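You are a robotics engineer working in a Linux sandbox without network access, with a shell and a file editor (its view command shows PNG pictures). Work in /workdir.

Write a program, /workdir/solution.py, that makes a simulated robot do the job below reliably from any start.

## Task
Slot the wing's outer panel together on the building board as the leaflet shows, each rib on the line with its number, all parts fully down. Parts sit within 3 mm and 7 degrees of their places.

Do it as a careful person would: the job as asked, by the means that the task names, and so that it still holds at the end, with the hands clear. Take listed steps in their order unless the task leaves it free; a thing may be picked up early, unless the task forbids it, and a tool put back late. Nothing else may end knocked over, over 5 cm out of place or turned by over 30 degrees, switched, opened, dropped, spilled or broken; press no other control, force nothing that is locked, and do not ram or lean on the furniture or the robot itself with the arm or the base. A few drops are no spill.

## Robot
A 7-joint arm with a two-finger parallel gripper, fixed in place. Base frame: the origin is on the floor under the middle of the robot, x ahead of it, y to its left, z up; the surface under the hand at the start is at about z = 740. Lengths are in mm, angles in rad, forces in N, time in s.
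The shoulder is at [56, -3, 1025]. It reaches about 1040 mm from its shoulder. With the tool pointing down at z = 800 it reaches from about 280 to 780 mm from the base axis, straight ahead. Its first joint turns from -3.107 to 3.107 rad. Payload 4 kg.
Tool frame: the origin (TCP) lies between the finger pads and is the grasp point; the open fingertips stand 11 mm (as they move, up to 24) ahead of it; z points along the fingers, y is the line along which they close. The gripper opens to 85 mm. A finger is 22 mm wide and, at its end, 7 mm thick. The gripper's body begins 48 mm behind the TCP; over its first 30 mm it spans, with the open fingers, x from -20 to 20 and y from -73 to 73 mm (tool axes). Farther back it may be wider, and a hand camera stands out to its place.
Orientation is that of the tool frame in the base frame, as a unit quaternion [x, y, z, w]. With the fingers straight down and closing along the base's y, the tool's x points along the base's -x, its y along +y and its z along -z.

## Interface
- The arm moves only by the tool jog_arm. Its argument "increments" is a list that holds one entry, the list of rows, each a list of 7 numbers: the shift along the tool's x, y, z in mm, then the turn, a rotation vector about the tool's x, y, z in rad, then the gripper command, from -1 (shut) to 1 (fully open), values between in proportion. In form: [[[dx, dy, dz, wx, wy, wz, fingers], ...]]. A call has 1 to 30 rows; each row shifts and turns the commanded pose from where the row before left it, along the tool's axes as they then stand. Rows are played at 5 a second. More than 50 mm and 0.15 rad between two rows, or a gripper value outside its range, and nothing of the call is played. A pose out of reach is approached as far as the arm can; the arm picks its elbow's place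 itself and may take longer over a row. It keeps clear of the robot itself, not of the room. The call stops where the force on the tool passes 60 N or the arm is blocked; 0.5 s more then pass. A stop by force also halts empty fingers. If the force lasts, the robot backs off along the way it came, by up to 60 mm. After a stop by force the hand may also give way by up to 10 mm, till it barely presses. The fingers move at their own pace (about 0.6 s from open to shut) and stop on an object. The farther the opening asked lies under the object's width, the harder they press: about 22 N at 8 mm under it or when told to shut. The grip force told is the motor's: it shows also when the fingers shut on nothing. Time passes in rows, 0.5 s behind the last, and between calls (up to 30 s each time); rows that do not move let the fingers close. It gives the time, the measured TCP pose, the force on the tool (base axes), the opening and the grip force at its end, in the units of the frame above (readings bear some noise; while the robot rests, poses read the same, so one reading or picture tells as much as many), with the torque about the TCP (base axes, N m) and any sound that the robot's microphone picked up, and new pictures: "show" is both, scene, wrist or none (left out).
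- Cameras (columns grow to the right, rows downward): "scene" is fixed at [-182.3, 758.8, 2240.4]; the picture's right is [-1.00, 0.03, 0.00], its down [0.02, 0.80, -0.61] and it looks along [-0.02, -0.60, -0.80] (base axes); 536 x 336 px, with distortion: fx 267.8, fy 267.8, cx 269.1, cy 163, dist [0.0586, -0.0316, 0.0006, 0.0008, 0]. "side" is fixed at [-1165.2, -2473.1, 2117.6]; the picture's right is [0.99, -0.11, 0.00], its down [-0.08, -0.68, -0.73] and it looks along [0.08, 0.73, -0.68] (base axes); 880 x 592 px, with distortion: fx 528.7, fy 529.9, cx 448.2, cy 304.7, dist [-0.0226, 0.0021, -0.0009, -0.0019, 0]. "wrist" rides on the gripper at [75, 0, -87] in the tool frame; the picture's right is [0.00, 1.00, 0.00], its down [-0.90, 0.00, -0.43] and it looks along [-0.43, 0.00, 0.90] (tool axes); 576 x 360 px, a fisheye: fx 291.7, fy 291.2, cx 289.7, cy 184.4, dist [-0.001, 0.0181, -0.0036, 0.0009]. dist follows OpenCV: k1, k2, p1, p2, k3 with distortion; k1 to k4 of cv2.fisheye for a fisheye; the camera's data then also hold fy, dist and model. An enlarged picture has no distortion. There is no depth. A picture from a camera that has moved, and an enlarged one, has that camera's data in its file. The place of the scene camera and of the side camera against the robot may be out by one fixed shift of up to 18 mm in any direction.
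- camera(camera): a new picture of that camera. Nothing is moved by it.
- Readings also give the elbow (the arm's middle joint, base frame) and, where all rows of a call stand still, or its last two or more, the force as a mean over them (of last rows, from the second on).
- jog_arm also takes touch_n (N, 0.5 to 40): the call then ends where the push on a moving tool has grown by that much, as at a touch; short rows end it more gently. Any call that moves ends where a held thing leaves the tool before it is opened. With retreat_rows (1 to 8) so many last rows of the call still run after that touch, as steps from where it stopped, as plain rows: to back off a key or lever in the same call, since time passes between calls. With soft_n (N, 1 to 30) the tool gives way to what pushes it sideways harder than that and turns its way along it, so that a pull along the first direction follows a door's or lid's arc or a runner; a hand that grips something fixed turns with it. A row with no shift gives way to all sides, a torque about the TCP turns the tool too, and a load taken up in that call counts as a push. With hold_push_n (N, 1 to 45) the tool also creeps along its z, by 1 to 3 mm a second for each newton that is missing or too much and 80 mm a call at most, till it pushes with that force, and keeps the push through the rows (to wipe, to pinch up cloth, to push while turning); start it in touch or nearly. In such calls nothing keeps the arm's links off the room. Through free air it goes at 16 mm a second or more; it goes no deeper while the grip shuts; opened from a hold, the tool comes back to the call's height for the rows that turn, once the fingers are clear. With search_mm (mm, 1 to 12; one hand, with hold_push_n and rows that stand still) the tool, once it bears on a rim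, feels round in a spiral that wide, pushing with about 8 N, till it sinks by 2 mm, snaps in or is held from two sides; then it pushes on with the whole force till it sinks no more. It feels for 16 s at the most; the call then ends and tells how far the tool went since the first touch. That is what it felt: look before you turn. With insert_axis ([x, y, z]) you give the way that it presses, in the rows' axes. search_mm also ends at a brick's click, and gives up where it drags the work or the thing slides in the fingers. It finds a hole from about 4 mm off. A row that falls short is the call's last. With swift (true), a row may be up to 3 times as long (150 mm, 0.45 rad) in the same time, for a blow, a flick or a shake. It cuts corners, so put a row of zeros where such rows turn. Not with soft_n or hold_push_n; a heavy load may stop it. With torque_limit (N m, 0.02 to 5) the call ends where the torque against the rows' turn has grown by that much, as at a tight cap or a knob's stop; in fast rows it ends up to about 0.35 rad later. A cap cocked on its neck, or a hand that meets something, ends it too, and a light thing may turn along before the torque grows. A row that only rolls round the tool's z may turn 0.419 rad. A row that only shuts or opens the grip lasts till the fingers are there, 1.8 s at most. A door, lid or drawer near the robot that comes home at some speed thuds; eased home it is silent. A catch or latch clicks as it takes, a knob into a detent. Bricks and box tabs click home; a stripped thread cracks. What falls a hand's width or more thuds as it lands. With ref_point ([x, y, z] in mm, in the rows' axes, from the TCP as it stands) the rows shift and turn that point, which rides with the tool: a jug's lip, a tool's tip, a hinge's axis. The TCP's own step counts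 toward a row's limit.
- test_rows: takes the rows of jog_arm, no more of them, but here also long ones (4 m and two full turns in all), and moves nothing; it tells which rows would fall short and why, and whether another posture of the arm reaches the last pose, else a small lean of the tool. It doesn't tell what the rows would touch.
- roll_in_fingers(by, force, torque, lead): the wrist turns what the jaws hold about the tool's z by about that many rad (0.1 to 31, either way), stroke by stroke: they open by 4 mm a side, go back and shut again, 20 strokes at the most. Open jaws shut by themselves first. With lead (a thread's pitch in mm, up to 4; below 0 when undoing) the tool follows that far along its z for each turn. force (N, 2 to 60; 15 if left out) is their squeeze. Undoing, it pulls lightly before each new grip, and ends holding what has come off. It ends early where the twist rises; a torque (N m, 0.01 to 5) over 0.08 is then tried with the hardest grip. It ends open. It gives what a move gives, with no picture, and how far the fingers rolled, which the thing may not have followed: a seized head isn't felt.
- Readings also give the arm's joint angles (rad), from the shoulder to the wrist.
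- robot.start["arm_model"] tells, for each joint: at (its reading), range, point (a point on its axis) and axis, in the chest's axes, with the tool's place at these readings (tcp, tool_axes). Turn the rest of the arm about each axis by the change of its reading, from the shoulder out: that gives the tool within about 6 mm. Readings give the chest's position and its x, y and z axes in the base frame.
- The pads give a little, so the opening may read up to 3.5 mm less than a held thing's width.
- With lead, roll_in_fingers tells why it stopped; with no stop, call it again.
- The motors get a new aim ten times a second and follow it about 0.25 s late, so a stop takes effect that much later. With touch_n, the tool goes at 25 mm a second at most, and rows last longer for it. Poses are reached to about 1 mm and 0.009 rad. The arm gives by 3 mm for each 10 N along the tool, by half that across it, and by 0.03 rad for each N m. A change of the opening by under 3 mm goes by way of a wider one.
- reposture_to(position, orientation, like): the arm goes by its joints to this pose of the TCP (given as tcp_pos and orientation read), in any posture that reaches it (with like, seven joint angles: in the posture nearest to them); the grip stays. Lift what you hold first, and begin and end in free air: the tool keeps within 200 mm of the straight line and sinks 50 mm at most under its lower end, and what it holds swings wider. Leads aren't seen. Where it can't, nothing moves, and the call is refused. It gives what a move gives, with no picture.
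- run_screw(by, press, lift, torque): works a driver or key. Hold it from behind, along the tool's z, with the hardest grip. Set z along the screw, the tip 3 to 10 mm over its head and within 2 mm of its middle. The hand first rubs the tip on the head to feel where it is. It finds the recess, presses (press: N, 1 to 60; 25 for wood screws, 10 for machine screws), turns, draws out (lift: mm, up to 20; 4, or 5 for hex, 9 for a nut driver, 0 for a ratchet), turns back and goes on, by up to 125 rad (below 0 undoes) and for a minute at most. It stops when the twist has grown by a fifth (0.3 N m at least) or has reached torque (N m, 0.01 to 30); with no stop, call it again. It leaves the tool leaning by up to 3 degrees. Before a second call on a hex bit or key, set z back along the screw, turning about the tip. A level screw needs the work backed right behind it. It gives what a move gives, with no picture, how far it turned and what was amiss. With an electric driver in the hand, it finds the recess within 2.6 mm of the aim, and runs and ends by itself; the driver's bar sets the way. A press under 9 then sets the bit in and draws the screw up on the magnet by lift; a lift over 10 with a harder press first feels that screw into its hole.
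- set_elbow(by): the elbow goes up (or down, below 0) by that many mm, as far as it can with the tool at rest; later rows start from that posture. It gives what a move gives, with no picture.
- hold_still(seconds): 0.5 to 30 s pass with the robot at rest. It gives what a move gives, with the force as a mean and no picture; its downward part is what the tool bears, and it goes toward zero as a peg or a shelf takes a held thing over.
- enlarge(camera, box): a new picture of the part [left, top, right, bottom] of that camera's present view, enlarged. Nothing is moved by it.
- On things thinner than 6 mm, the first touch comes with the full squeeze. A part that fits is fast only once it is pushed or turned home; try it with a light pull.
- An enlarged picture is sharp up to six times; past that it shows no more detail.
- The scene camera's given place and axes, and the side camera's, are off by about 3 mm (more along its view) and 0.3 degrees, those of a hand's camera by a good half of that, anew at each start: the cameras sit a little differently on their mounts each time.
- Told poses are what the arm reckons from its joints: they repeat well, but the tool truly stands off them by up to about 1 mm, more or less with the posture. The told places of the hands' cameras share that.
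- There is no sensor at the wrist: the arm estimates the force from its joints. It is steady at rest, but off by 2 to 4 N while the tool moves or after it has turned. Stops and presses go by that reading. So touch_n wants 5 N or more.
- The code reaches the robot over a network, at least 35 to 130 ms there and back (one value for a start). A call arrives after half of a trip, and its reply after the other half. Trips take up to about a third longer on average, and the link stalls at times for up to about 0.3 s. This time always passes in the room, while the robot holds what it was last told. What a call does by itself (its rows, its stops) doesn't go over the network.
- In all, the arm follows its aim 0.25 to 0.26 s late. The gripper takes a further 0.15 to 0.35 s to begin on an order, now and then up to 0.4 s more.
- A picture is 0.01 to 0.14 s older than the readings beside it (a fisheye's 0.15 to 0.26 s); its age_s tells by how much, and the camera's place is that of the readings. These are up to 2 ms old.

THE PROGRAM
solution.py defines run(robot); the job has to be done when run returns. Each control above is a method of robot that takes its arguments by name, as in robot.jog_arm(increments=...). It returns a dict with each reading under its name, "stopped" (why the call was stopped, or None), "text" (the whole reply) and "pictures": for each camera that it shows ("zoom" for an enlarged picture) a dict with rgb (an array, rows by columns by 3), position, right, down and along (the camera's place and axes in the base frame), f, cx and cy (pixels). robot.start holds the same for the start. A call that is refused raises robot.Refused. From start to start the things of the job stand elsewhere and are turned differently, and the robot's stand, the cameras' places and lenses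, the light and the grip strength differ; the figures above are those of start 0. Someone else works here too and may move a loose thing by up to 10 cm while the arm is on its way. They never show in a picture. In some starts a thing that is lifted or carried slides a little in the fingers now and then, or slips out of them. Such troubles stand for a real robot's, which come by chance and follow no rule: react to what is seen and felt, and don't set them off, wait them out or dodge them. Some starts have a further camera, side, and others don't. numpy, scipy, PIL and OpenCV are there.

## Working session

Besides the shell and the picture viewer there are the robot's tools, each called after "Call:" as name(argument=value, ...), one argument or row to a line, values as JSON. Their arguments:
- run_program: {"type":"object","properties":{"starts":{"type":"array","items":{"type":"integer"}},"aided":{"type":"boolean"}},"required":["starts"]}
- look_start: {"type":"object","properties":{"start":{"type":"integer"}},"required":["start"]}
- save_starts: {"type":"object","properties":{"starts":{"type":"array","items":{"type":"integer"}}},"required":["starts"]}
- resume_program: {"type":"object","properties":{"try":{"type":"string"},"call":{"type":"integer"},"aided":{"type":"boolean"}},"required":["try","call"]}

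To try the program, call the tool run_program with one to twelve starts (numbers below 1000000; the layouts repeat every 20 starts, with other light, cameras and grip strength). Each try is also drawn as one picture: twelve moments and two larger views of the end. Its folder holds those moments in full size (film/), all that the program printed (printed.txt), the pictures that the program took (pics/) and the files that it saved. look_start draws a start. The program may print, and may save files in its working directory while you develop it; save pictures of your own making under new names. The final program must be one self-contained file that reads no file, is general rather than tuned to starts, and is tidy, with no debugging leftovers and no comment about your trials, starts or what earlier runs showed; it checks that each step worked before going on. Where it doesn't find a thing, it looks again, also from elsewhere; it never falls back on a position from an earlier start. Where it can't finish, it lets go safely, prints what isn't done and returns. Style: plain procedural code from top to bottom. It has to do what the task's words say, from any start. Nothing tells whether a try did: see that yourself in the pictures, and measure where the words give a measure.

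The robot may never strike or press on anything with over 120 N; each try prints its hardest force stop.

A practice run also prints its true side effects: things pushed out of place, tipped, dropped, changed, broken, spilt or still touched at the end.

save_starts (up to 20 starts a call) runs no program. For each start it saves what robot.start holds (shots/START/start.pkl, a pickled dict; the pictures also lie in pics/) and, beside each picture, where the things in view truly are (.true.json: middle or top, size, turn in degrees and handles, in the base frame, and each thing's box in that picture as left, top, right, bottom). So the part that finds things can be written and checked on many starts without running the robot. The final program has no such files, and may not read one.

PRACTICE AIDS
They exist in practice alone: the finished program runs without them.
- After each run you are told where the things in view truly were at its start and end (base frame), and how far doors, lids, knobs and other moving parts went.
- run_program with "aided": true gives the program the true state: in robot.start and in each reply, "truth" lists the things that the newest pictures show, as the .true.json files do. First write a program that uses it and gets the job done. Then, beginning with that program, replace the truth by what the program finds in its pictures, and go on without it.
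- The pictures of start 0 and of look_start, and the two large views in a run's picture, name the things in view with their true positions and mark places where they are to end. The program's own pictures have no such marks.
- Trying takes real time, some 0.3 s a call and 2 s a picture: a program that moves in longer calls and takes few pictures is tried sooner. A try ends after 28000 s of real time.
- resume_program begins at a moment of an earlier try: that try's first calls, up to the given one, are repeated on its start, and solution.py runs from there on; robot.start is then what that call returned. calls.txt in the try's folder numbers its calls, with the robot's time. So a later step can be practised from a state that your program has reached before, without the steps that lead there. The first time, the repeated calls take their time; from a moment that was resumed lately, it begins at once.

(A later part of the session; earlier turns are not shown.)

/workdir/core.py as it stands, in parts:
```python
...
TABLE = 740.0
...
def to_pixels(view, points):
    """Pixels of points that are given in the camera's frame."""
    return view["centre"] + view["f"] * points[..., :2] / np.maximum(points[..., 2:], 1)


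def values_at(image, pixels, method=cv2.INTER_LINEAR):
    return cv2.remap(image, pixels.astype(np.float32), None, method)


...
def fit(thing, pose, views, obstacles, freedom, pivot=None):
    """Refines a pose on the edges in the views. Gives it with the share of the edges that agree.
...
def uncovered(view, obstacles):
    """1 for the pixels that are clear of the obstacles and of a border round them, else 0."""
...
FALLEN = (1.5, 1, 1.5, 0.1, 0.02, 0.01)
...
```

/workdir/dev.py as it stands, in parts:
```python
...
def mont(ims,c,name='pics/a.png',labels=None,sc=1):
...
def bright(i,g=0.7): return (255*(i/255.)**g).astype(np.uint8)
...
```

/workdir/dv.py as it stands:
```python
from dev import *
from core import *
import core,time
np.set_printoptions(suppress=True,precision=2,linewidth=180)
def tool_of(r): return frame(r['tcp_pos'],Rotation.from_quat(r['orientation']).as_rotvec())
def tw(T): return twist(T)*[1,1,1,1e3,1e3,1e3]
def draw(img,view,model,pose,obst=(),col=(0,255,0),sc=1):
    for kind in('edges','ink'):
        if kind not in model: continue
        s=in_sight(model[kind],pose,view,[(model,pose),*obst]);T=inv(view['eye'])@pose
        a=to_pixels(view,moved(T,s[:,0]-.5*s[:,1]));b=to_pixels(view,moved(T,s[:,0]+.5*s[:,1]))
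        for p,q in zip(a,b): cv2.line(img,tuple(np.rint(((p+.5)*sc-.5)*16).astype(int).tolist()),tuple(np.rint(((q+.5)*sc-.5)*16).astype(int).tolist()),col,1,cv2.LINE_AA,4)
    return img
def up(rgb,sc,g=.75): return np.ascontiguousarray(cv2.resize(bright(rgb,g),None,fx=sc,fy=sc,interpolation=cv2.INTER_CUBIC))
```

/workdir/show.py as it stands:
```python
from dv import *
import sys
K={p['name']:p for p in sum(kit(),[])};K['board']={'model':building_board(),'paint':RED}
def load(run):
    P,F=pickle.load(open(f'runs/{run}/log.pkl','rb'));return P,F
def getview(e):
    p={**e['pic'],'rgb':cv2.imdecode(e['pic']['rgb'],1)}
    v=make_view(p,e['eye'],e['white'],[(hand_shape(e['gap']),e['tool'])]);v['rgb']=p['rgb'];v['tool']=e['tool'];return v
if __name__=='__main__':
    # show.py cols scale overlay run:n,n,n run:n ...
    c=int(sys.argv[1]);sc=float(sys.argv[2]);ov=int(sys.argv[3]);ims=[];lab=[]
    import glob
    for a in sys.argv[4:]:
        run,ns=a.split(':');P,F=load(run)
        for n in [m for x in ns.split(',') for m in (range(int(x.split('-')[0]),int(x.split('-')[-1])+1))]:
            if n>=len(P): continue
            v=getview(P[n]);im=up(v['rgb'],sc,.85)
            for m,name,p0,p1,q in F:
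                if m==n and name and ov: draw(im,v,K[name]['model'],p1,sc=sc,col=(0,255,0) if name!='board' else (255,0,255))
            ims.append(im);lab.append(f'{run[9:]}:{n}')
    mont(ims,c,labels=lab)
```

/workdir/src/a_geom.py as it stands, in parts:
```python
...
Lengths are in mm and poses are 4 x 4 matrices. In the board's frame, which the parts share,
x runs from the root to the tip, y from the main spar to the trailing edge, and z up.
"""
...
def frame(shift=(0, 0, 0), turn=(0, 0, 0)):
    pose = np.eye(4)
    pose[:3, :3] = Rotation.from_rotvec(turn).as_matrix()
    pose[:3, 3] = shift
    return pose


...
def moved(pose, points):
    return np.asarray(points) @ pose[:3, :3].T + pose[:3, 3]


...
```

View /workdir/pics/a.png

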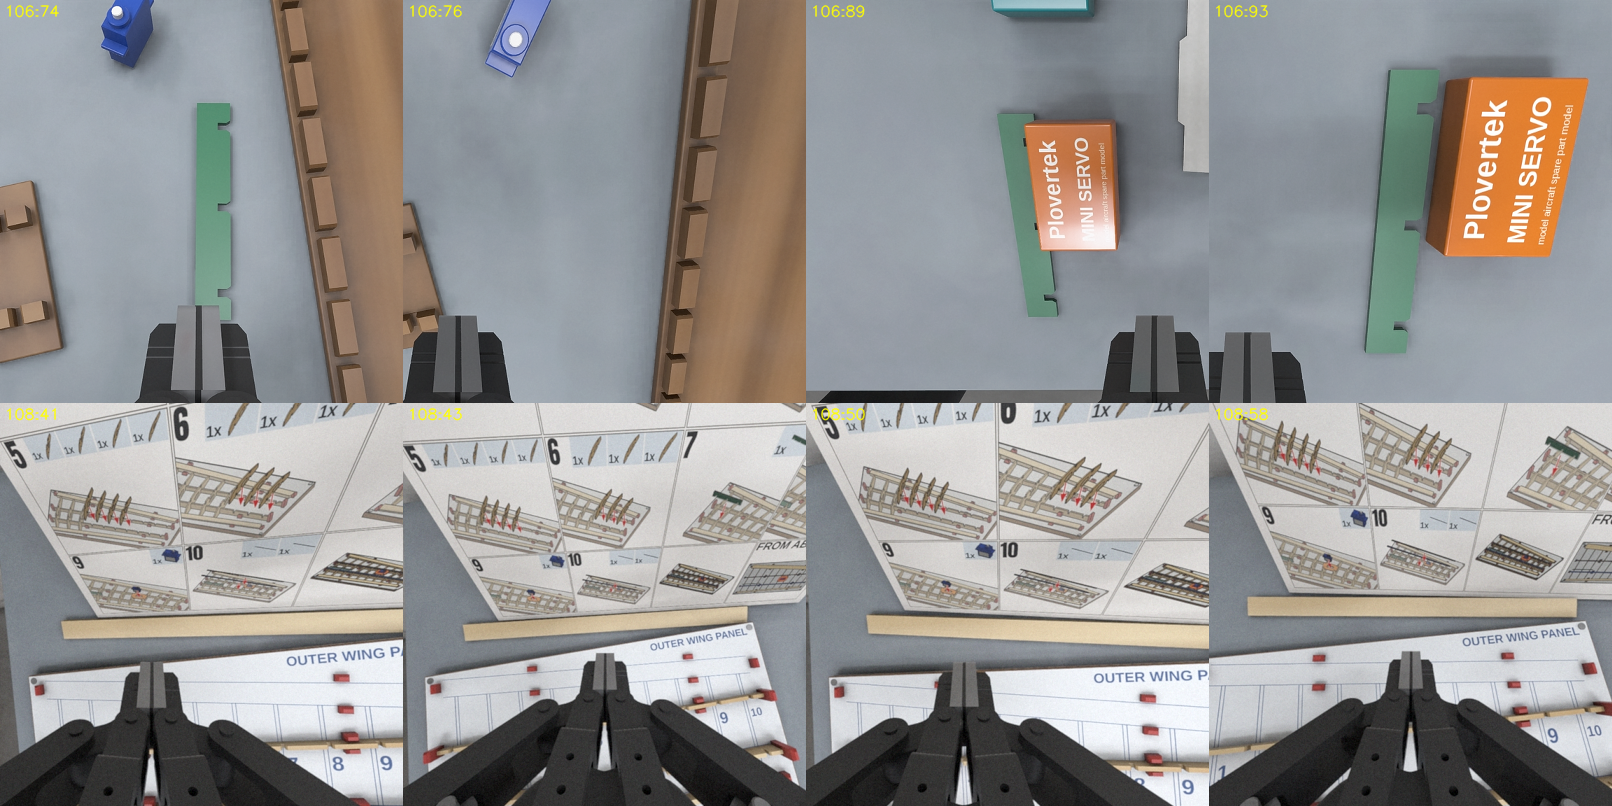

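```bash
cd /workdir && cat dr.py; python3 dr.py 026 | cut -c1-400; python3 show.py 4 0.7 0 026_start112:33,36,38,50,60,97,100,139
```

```text
import re,sys,glob
def nums(s): return [float(x) for x in s.split()]
for d in sorted(glob.glob(f'runs/{sys.argv[1]}*'),key=lambda x:int(x.split('start')[1])):
    o=[];print('==',d[5:],open(d+'/printed.txt').read().strip()[:60]);tr=False
    for l in open(d+'/notes.txt'):
        m=re.match(r'\[(\d+)\] (\w+) ?(.*)',l)
        if not m: continue
        n,k,r=m.groups();B=re.findall(r'\[([^\[\]]*)\]',r)
        if k=='see':
            if tr: print('  ',' '.join(o))
            o=[f'[{n}]'+r.split('[')[0].strip()+':'];tr=False
        if k=='DROP': o.append('DROP');tr=True
        if k=='study':
            tr=True
            if max(nums(B[0]))<35:pass
        if k=='studied': v=nums(B[0]);o.append(f'[{n}]S(z{v[2]:.0f} p{v[4]:.0f} r{v[5]:.0f} a{r.split()[-2]})')
        if k=='hunt': o.append('hunt'+r.split()[-1])
        if k=='grasp' and tr: v=nums(B[1]);o.append(f'G(short{-nums(B[0])[2]:.1f} c{r.split("]")[1].split()[0]} x{v[0]:.0f} z{v[2]:.0f} sk{v[3]})')
        if k in('missed','flipped'): o.append(f'[{n}]'+k+r.split()[0]);tr=True
        if k=='no': o.append('nofree');tr=True
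        if k=='slide': o.append(f'[{n}]SLIDE(h{nums(B[1])[2]-nums(B[0])[2]:.0f},'+','.join(f'{float(x):.0f}' for x in r.split()[-2:])+')');tr=True
        if k=='TROUBLE': o.append('lost' if 'lost' in r else '?');tr=True
        if k=='locate' and tr: o.append('follow'+r.split()[-1])
        if k=='cpu': o.append(f'END[{n}]');tr=True
        if k=='put': o.append('put'+r.split()[-1])
        if k=='seated' and (tr or abs(float(r.split()[-1]))>1.8): o.append('seat'+r.split()[-1]);tr=True
        if k=='RESULT': o.append('=> '+re.sub(r'\s+',' ',r));tr=True
        if k=='EVENT' and 'left' in r: o.append('L');tr=True
        if k in('Traceback','refused','limit'): o.append(k);tr=True
    if tr: print('  ',' '.join(o))
== 026_start100 All parts are in place.
   [58]rib 10: seat24.9 seat23.52
   [75]thin spar cap: END[82]
== 026_start101 Not fitted: rib 2, rib 5, rib 7, brace, servo tray, servo, t
   [34]rib 2: L lost ? hunt0.18 hunt0.14 hunt0.18 hunt0.16 hunt0.51 hunt0.23
   [69]rib 5: L lost ? hunt1.14 [77]S(z741 p-0 r-90 a0.81) nofree [77]SLIDE(h3,13,84)
   [79]rib 6: [83]S(z742 p0 r-90 a0.8) G(short4.1 c-2.0 x25 z14 sk1.6) [83]missed18.9 [87]S(z742 p0 r-90 a0.81) G(short4.8 c-2.0 x25 z14 sk1.6) [87]missed20.0 [87]SLIDE(h3,6,30)
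   [89]rib 6: ? follow0.61
   [92]rib 6: [96]S(z742 p0 r-90 a0.81) G(short4.7 c-2.0 x25 z14 sk1.6) [96]missed19.6 [100]S(z742 p0 r-90 a0.79)
   [104]rib 7: ? follow0.64
   [107]rib 7: hunt0.53 [110]S(z768 p0 r-17 a0.63) G(short-0.4 c-1.21 x25 z8 sk0.1) [110]missed6.0 [114]S(z768 p-0 r-10 a0.55) G(short-0.4 c-1.54 x25 z8 sk0.0) [114]missed6.0 [114]SLIDE(h29,6,95) [118]S(z768 p-0 r-10 a0.56) G(short-0.0 c-1.54 x25 z8 sk0.0) [118]missed6.0 G(short-0.5 c-1.52 x25 z8 sk0.0) [119]missed6.0 [119]SLIDE(h29,6,95) [123]S(z769 p-0 r-10 a0.57) G(short0.3 c-1.54 x25 z8 sk0.0)
   [128]rib 8: ? follow0.68
   [137]rib 10: ? hunt0.25 hunt0.18 hunt0.26 hunt0.23 hunt0.34 hunt0.51 G(short4.1 c-2.0 x25 z14 sk1.6) [171]missed19.6 G(short4.4 c-2.0 x25 z14 sk1.6) [172]missed19.6 [172]SLIDE(h3,6,20)
   [173]top spar: [177]S(z742 p-0 r-90 a0.73) nofree nofree [178]SLIDE(h3,2,85)
   [179]top spar: nofree [185]S(z765 p5 r-12 a0.5) ? hunt0.51 [189]S(z768 p-0 r-10 a0.55) G(short-0.7 c-1.54 x25 z8 sk0.0) [189]missed6.0 [193]S(z768 p-0 r-10 a0.53) ? hunt0.54 [197]S(z768 p1 r-10 a0.57) G(short-0.6 c-1.53 x25 z8 sk0.0) [197]missed6.0 [197]SLIDE(h29,6,95) G(short-0.0 c-1.51 x25 z8 sk0.1) [198]missed6.0 [202]S(z768 p1 r-11 a0.55) G(short-0.6 c-1.53 x25 z8 sk0.0) [202]missed6.0 [202
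== 026_start102 All parts are in place.
   [27]trailing edge: [33]S(z760 p-0 r-1 a0.65)
   [55]rib 8: lost G(short0.2 c-2.0 x25 z8 sk0.0) seat2.56 seat2.8
   [69]servo tray: seat3.7 seat0.54
   [80]thin spar cap: END[87]
== 026_start103 All parts are in place.
   [27]trailing edge: L lost ? hunt0.75 [36]S(z762 p-3 r-12 a0.94) G(short-0.0 c-0.27 x0 z-2 sk0.1) seat3.33 seat3.47 [43]S(z760 p-0 r-6 a0.72)
   [47]rib 2: seat3.09 seat2.14
   [51]rib 3: seat1.94 seat1.82
   [64]rib 7: L lost ? hunt0.56 [72]S(z760 p-0 r-0 a0.74) G(short-0.2 c-2.0 x25 z8 sk0.0) seat-0.04
   [97]thin spar cap: END[104]
== 026_start104 All parts are in place.
   [74]thin spar cap: END[81]
== 026_start105 All parts are in place.
   [74]thin spar cap: END[81]
== 026_start106 Not fitted: brace, servo tray, servo, top spar, thin spar ca
   [61]brace: L lost ? hunt0.82 [69]S(z742 p-0 r89 a0.95) G(short7.8 c-0.99 x-5 z8 sk-1.6) [69]missed22.1 [69]SLIDE(h3,6,91)
   [70]top spar: [74]S(z741 p-0 r90 a0.94) G(short-0.2 c-1.0 x-5 z8 sk-1.6) L ? hunt0.0 hunt0.0 hunt0.64 [90]S(z742 p0 r90 a0.74) G(short18.8 c-1.0 x-5 z8 sk-1.6) [90]missed21.6 [90]SLIDE(h3,6,91)
   [91]top spar: [92]missed21.6 G(short19.4 c-1.0 x-5 z8 sk-1.6) [94]missed21.6 G(short18.8 c-1.0 x-5 z8 sk-1.6) [95]missed22.1 [95]SLIDE(h3,6,91)
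   [96]top spar: [97]missed22.1 G(short13.3 c-1.0 x-5 z8 sk-1.6) [98]missed22.1 [98]SLIDE(h3,6,91)
   [99]top spar: [103]S(z741 p-0 r89 a0.88) G(short13.7 c-1.0 x-5 z8 sk-1.6) [103]missed22.1 END[104]
== 026_start107 All parts are in place.
   [74]thin spar cap: END[81]
== 026_start108 Not fitted: trailing edge, rib 1, rib 2, rib 3, rib 4, rib 5
   [27]trailing edge: L lost ? hunt0.94 [36]S(z755 p-3 r12 a0.88) nofree [36]SLIDE(h5,6,87)
   [38]rib 1: [43]S(z744 p-0 r-5 a0.99) nofree nofree [45]SLIDE(h11,6,88)
   [47]rib 1: [52]S(z744 p0 r-5 a0.96) nofree nofree nofree [58]SLIDE(h11,6,88)
   [60]rib 1: [65]S(z744 p-0 r-6 a0.91) nofree nofree [67]SLIDE(h12,6,88)
   [69]rib 1: [74]S(z744 p-0 r-5 a0.95) nofree END[76]
== 026_start110 Not fitted: servo, top spar, thin spar cap
   [32]rib 1: seat2.13 seat1.12
   [54]rib 8: L lost [58]S(z755 p-4 r-92 a0.3) ? hunt0.85 [62]S(z756 p0 r-88 a0.78) nofree [62]SLIDE(h4,7,84)
   [64]rib 9: ? follow0.68
   [67]rib 9: [71]S(z755 p0 r-90 a0.72) G(short-0.5 c-2.0 x25 z14 sk1.6) [72]flipped3.0 put-0.57 G(short-1.3 c-2.0 x25 z8 sk0.0) seat0.13
   [88]servo: ? follow0.41
   [91]servo: hunt0.35 hunt0.0 hunt0.0 hunt0.0
   [103]servo: ? follow0.33 hunt0.35 hunt0.0 hunt0.0 hunt0.0 END[116]
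== 026_start112 Not fitted: rib 1, brace, servo tray, servo, top spar, thin 
   [31]rib 1: L lost ? hunt0.77 [39]S(z759 p8 r-66 a0.83) nofree [39]SLIDE(h15,6,85)
   [41]rib 2: [45]S(z759 p8 r-66 a0.86) nofree nofree [46]SLIDE(h15,6,85)
   [48]rib 2: [52]S(z758 p8 r-67 a0.84) nofree
   [57]rib 3: seat2.02 seat1.76
   [61]rib 4: put1.8 [65]S(z765 p-4 r-0 a0.85) G(short-0.2 c-0.33 x0 z8 sk0.0) put1.66 [69]S(z765 p-4 r-0 a0.85) G(short-0.1 c-0.33 x0 z8 sk0.0) [73]S(z765 p-4 r-0 a0.88) G(short-0.3 c-0.33 x0 z8 sk0.0) put1.49 [77]S(z765 p-4 r-0 a0.86) G(short-0.4 c-0.33 x0 z8 sk0.0)
   [97]rib 10: [103]S(z763 p-3 r9 a0.53) ? hunt0.71 [107]S(z764 p-6 r10 a0.56) G(short-0.2 c1.12 x65 z8 sk-0.2) put0.93 [111]S(z761 p-2 r0 a0.5) ? hunt0.69 [115]S(z766 p2 r4 a0.44) hunt0.3 hunt0.52 [125]S(z760 p-3 r0 a0.54) hunt0.14 hunt0.47 [132]S(z765 p2 r4 a0.44) hunt0.23 [139]S(z760 p-0 r-0 a0.81) G(short-0.3 c-2.0 x25 z8 sk0.0) seat-0.55 G(short-0.2 c-2.0 x25 z8 sk0.0) seat0.13 END[144]
== 026_start114 All parts are in place.
   [43]rib 5: seat3.65 seat-1.09
   [75]thin spar cap: END[82]
```

View /workdir/pics/a.png

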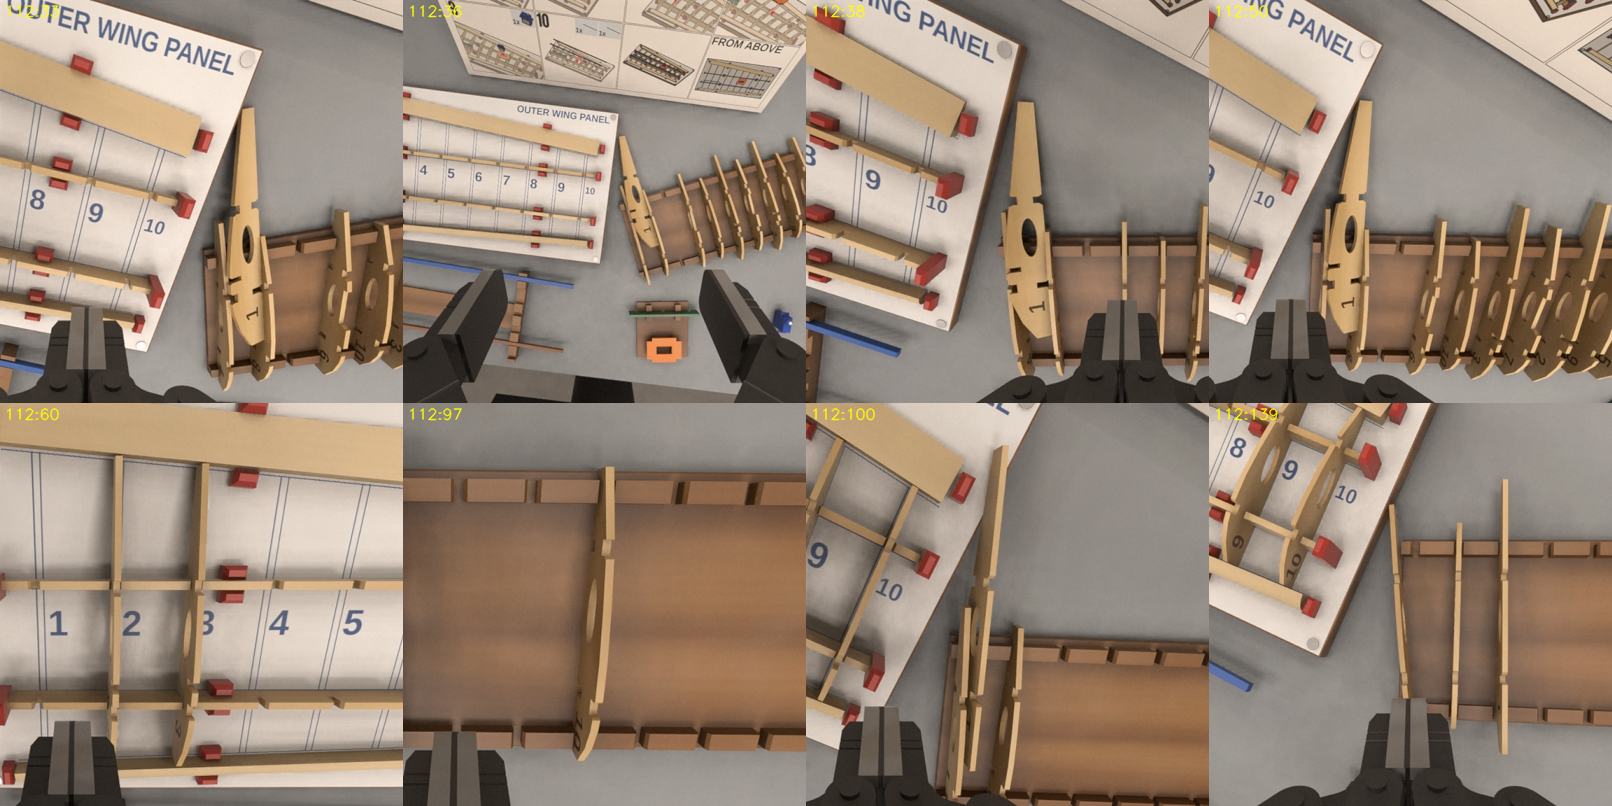

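```bash
cd /workdir && cp -r src src_026 && cat dv.py | head -40 && cat > q1.py <<'E'
from show import *
import glob
ims=[];lab=[]
for d in sorted(glob.glob('runs/026*')):
    P,F=load(d[5:]);V=[getview(P[n]) for n in range(4)]
    g=np.stack(np.meshgrid(np.arange(1000,-300,-4.),np.arange(1000,-800,-4.),indexing='ij'),-1);pts=np.dstack([g,np.full(g.shape[:2],TABLE)])
    acc=0;w=0
    for v in V:
        px=to_pixels(v,moved(inv(v['eye']),pts));s=values_at(uncovered(v,v['screens']),px)
        acc=acc+values_at(v['rgb'].astype(np.float32),px)*s[...,None];w=w+s
    im=(acc/np.maximum(w,1e-3)[...,None]).astype(np.uint8).copy()
    for r in(300,700): cv2.circle(im,(250,250-15),r//4,(255,255,0),1)
    ims.append(im);lab.append(d[-3:])
mont(ims,4,labels=lab)
E
python3 q1.py
```

```text
from dev import *
from core import *
import core,time
np.set_printoptions(suppress=True,precision=2,linewidth=180)
def tool_of(r): return frame(r['tcp_pos'],Rotation.from_quat(r['orientation']).as_rotvec())
def tw(T): return twist(T)*[1,1,1,1e3,1e3,1e3]
def draw(img,view,model,pose,obst=(),col=(0,255,0),sc=1):
    for kind in('edges','ink'):
        if kind not in model: continue
        s=in_sight(model[kind],pose,view,[(model,pose),*obst]);T=inv(view['eye'])@pose
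        a=to_pixels(view,moved(T,s[:,0]-.5*s[:,1]));b=to_pixels(view,moved(T,s[:,0]+.5*s[:,1]))
        for p,q in zip(a,b): cv2.line(img,tuple(np.rint(((p+.5)*sc-.5)*16).astype(int).tolist()),tuple(np.rint(((q+.5)*sc-.5)*16).astype(int).tolist()),col,1,cv2.LINE_AA,4)
    return img
def up(rgb,sc,g=.75): return np.ascontiguousarray(cv2.resize(bright(rgb,g),None,fx=sc,fy=sc,interpolation=cv2.INTER_CUBIC))
```

View /workdir/pics/a.png

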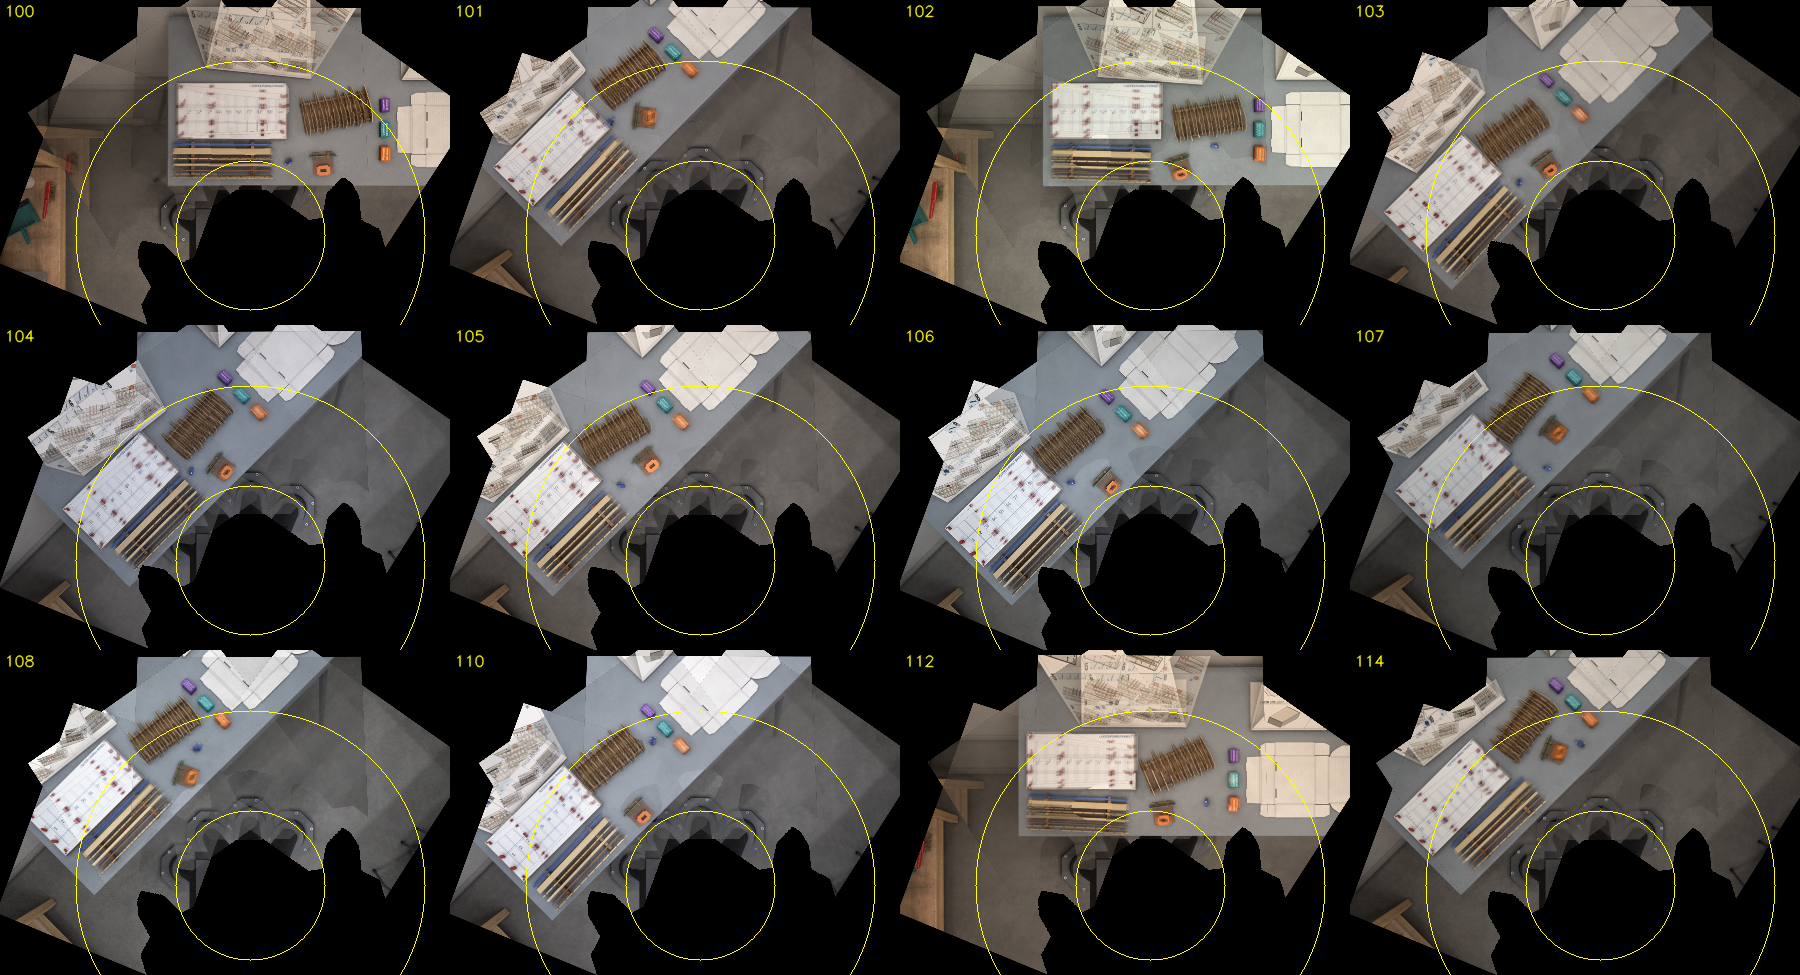

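```bash
cd /workdir && cat > q2.py <<'E'
from show import *
def ortho(v,T,xr,yr,z,s=2.5):
    g=np.stack(np.meshgrid(np.arange(*xr,1/s),np.arange(yr[1],yr[0],-1/s)),-1);pts=moved(T,np.dstack([g,np.full(g.shape[:2],z)]))
    im=np.ascontiguousarray(bright(values_at(v['rgb'],to_pixels(v,moved(inv(v['eye']),pts)),cv2.INTER_CUBIC),.8))
    for x in range(xr[0],xr[1],20): cv2.line(im,(int((x-xr[0])*s),0),(int((x-xr[0])*s),8),(255,255,0));cv2.putText(im,str(x),(int((x-xr[0])*s)-8,20),0,.35,(255,255,0))
    for y in range(yr[0],yr[1],20): cv2.line(im,(0,int((yr[1]-y)*s)),(8,int((yr[1]-y)*s)),(255,255,0));cv2.putText(im,str(y),(10,int((yr[1]-y)*s)+4),0,.35,(255,255,0))
    return im
if __name__=='__main__':
  ims=[]
  for r in('104','105'):
    P,F=load('026_start'+r);S=P[15]['poses']
    n=[f[0] for f in F if f[1]=='top spar'][0]
    ims.append(ortho(getview(P[n]),S['main spar'],(-140,140),(-40,160),0))
    n=[f[0] for f in F if f[1]=='servo tray'][0]
    ims.append(ortho(getview(P[12]),S['brace'],(-80,80),(-80,80),0,3))
    ribs=[S[f'rib {k}'] for k in range(1,11)];T=ribs[0].copy();T[:3,3]=np.mean([p[:3,3] for p in ribs],0)
    ims.append(ortho(getview(P[11]),T@frame(turn=(0,0,-np.pi/2)),(-160,160),(-60,140),0,2.2))
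  mont(ims,3)
E
python3 q2.py
```

```text
(no output)
```

View /workdir/pics/a.png

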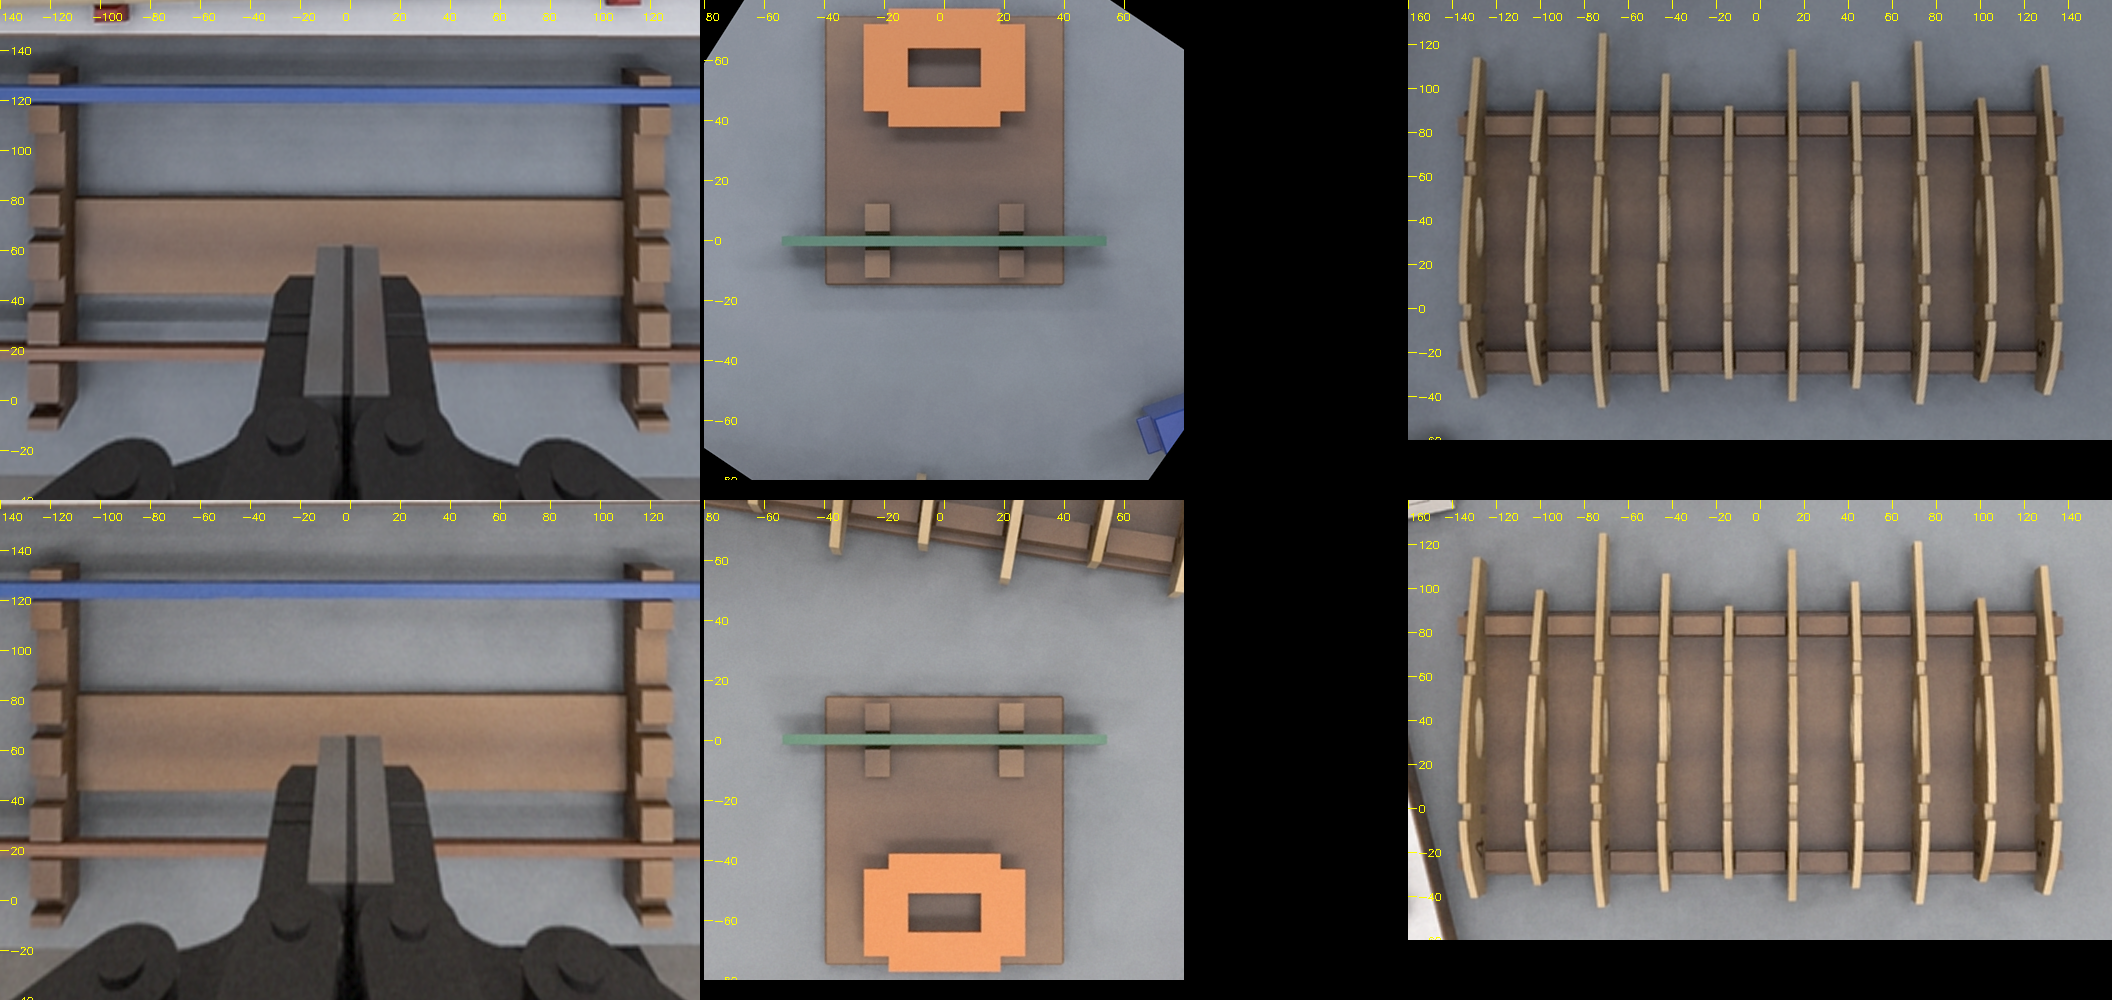

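```bash
cd /workdir && nproc && cat o4.py && cat > q3.py <<'E'
from show import *
for run,n in(('026_start101',110),('026_start101',114),('026_start101',193),('026_start112',103),('026_start112',107),('026_start112',111),('026_start112',115),('026_start112',65),('026_start112',39),('026_start101',83)):
    P,F=load(run);V=[getview(P[m]) for m in range(n-2,n+1)]
    f=max([f for f in F if f[0]==n],key=lambda f:f[4]);S=P[n]['state']
    o=[]
    for k in range(1,11):
        nm=f'rib {k}';obs=[(K[a]['model'],p) for a,(p,r) in S.items() if r and a!=f[1]]
        o.append(fit(K[nm],f[3],V,obs,FALLEN)[1])
    print(run,n,f[1],round(f[4],2),np.array(o))
E
python3 q3.py
```

```text
2
from show import *
def mkcell(e):
    c={'parts':sum(kit(),[]),'board':{'model':building_board(),'paint':RED,'home':np.eye(4)},'reading':{'time':0}}
    for t in things(c): t['pose'],t['rack']=e['state'][t.get('name','board')]
    return c
if __name__=='__main__':
  for a in sys.argv[1:]:
    run,n,name,*g=a.split(':');n=int(n);P,F=load(run);c=mkcell(P[n]);part=[p for p in c['parts'] if p['name']==name][0]
    it=iter([getview(P[k]) for k in (n-2,n-1,n)]);core.inspect=lambda *a:next(it)
    guess=pose_at(part['model'],np.array(eval(g[0]))/(1,1,1,57.3,57.3,57.3)) if g else part['pose']
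    t=time.time();print(a)
    if study(c,part,guess):
        t1=time.time();W=sorted(free_pinches(c,part),key=lambda w:w[0])
        for w in W[:2]: print('   ',round(w[0],1),twist(w[1])[:4],round(w[2],1),round(w[3],1),round(t1-t),round(time.time()-t1,1))
026_start101 110 rib 7 0.63 [0.8  0.89 0.82 0.77 0.76 0.67 0.65 0.72 0.72 0.72]
026_start101 114 rib 7 0.56 [0.76 0.8  0.74 0.7  0.67 0.57 0.55 0.61 0.61 0.61]
026_start101 193 rib 7 0.53 [0.73 0.77 0.71 0.64 0.64 0.57 0.54 0.6  0.58 0.57]
026_start112 103 rib 1 0.53 [0.52 0.52 0.5  0.52 0.53 0.46 0.45 0.5  0.51 0.49]
026_start112 107 rib 1 0.56 [0.5  0.48 0.46 0.48 0.49 0.44 0.42 0.43 0.45 0.46]
026_start112 111 rib 1 0.5 [0.53 0.49 0.49 0.48 0.48 0.44 0.44 0.46 0.46 0.46]
026_start112 115 rib 1 0.46 [0.45 0.48 0.47 0.47 0.46 0.47 0.46 0.5  0.51 0.5 ]
026_start112 65 rib 4 0.85 [0.64 0.68 0.75 0.85 0.77 0.62 0.6  0.66 0.65 0.64]
026_start112 39 rib 1 0.84 [0.84 0.78 0.68 0.63 0.61 0.52 0.52 0.59 0.61 0.62]
026_start101 83 rib 5 0.8 [0.57 0.61 0.66 0.72 0.8  0.65 0.6  0.65 0.65 0.65]
```

```bash
cd /workdir && cat > sb.py <<'E'
# sb.py cols scale run:n.. : best fit (green) and the known lookalikes (red)
from show import *
c=int(sys.argv[1]);sc=float(sys.argv[2]);ims=[];lab=[]
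for a in sys.argv[3:]:
    run,ns=a.split(':');P,F=load(run)
    for n in [m for x in ns.split(',') for m in (range(int(x.split('-')[0]),int(x.split('-')[-1])+1))]:
        v=getview(P[n]);im=up(v['rgb'],sc,.85);fs=[f for f in F if f[0]==n and f[1] and f[1]!='board']
        if fs:
            f=max(fs,key=lambda f:f[4]);draw(im,v,K[f[1]]['model'],f[3],sc=sc)
        ims.append(im);lab.append(f'{run[9:]}:{n} '+(f'{f[1]} {f[4]:.2f}' if fs else ''))
mont(ims,c,labels=lab)
E
python3 sb.py 3 0.9 026_start112:101-103,113-115
```

```text
(no output)
```

View /workdir/pics/a.png

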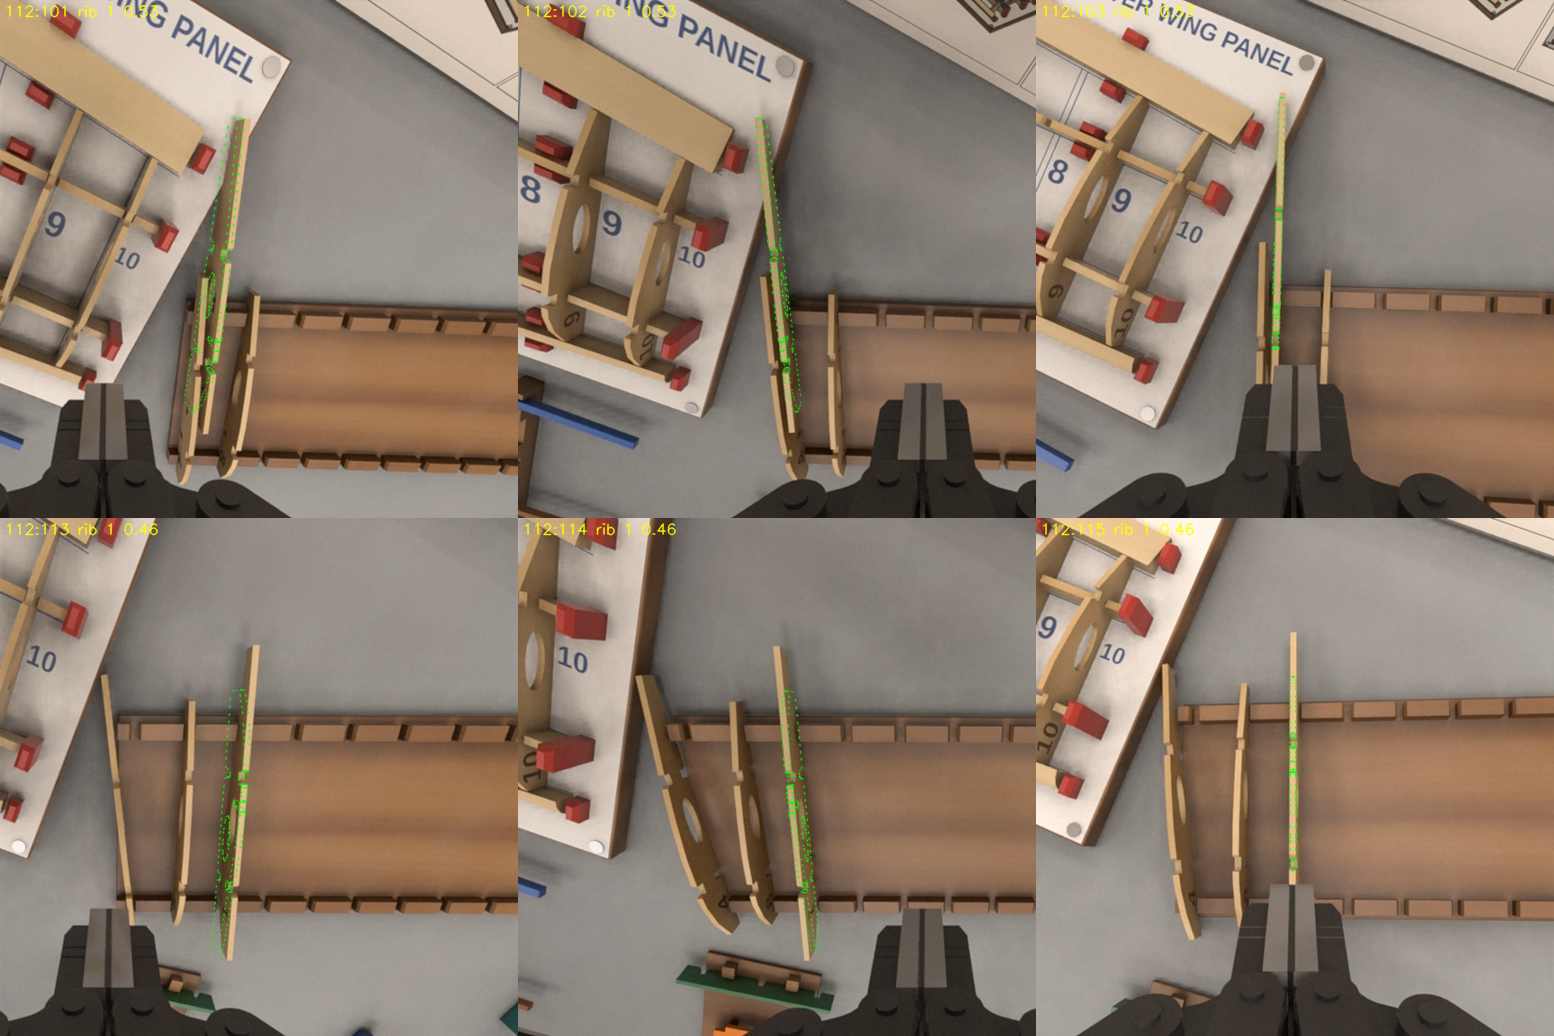

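```bash
cd /workdir && grep -E "^\[(58|59|60|61)\]" runs/026_start100/notes.txt | sed -E 's/ +/ /g' | cut -c1-120 | head -36; python3 show.py 3 0.8 1 026_start100:59,60,61; grep -h "held" runs/026*/notes.txt | grep -v EVENT | awk '$NF<0.7' | sed -E 's/ +/ /g' | head -20
```

```text
[58] see rib 10 [ 0. -0.3 0. -0.1 -0.3 -0.8] 0.74 0.88 487.9
[58] grasp [ 0.4 -0.1 0.1] 0 [25. 0. 8. 0.] 9
[59] held rib 10 [ 1.2 0.1 -0.3 0.8 2. 1.2] 0.85
[59] site [ 0.1 -0.4 0. -0.2 -0.1 0.2] 0.79
[59] SHORT [ 1.5 0.3 -4.5 -1. -0.4 -1.2]
[59] down 21.6 [ 1.6 0.2 -25.9 -3.9 9.8 -0.8] [0.7, 1.4, 16.5]
[59] down 21.4 [ 1.9 0.5 -25.7 -3.9 9.8 -0.8] [0.5, 1.8, 16.6]
[59] down 21.4 [ 0.6 0.3 -25.5 -3.9 7.8 -0.8] [-0.7, 2.1, 17.0]
[59] down 21.4 [ 1.6 0.8 -25.5 -3.9 7.8 -0.8] [0.3, 0.9, 16.7]
[59] down 21.4 [ 1.6 0. -25.5 -1.9 9.8 -0.8] [0.8, 1.5, 15.4]
[59] down 21.2 [ 2.2 0.8 -25.5 -3.9 9.8 -0.8] [2.2, 2.1, 17.3]
[59] down 21.2 [ -0.6 0.3 -25.3 -3.9 1.8 -0.8] [-3.7, 1.3, 18.1]
[59] down 21.1 [ 1. 0.9 -25.3 -3.9 7.8 -0.8] [-1.1, 0.8, 17.1]
[59] down 20.8 [ 1.3 -0.4 -25.1 -1.9 7.8 -0.8] [-1.5, 3.0, 17.1]
[59] down 20.7 [ 1.1 0.6 -24.9 -1.9 7.8 -0.8] [-0.7, 2.2, 17.9]
[59] seated rib 10 24.9
[59] SHORT [-1.1 -0. 2.5 -0.9 -1.3 -0.4]
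[60] held rib 10 [-0.3 0. 0.5 -0.9 -9.2 -1.1] 0.7
[60] site [-0.2 -0.3 0.1 -0.2 0.1 0.7] 0.75
[60] SHORT [ 1.3 -0.1 -2.5 0.6 -0.7 1.4]
[60] down 20.52 [ 1.8 0.5 -23.8 -1.6 7.1 -0. ] [1.5, 2.3, 13.3]
[60] down 19.52 [ 2.6 0.5 -23.7 -1.6 11.1 -0. ] [3.3, 2.0, 13.3]
[60] down 19.42 [ 0.9 0.7 -23.7 -1.6 11.1 -0. ] [-0.2, 2.7, 14.5]
[60] down 19.42 [ 1.7 0.9 -23.6 -1.6 11.1 -0. ] [1.7, 1.9, 15.0]
[60] down 19.32 [ 1.7 0. -23.6 -1.6 11.1 -0. ] [1.7, 2.0, 14.5]
[60] down 19.42 [ 3.4 0.4 -23.7 -1.7 15.1 -0.1] [4.4, 2.1, 13.1]
[60] down 19.32 [ -0.1 0.7 -23.5 -1.6 9.1 -0. ] [-0.2, 2.9, 15.9]
[60] down 19.22 [ 1.6 0.6 -23.5 -3.6 11.1 2. ] [2.6, 1.0, 15.2]
[60] down 19.32 [ 1.6 -0.9 -23.6 0.4 11.1 -0.1] [3.0, 2.1, 12.3]
[60] down 19.22 [ 1.5 0.5 -23.5 -1.6 11.1 -0. ] [4.2, 1.3, 13.9]
[60] seated rib 10 23.52
[61] check rib 10 [ 0.7 -0.4 0.1 1.5 -6.9 1.6] 0.46 0.88 555.2
[91] held servo [0.7 0.1 0.4 1.1 7.4 0.2] 0.6
[68] held servo [ 1.2 0.2 0.2 -0.2 3.1 -0.7] 0.53
[16] held main spar [ 0.7 0.1 -0.2 -1.2 0.5 -0.5] 0.67
[69] held servo [-0.9 -0.2 -0.6 -3. -8.6 -0.7] 0.6
```

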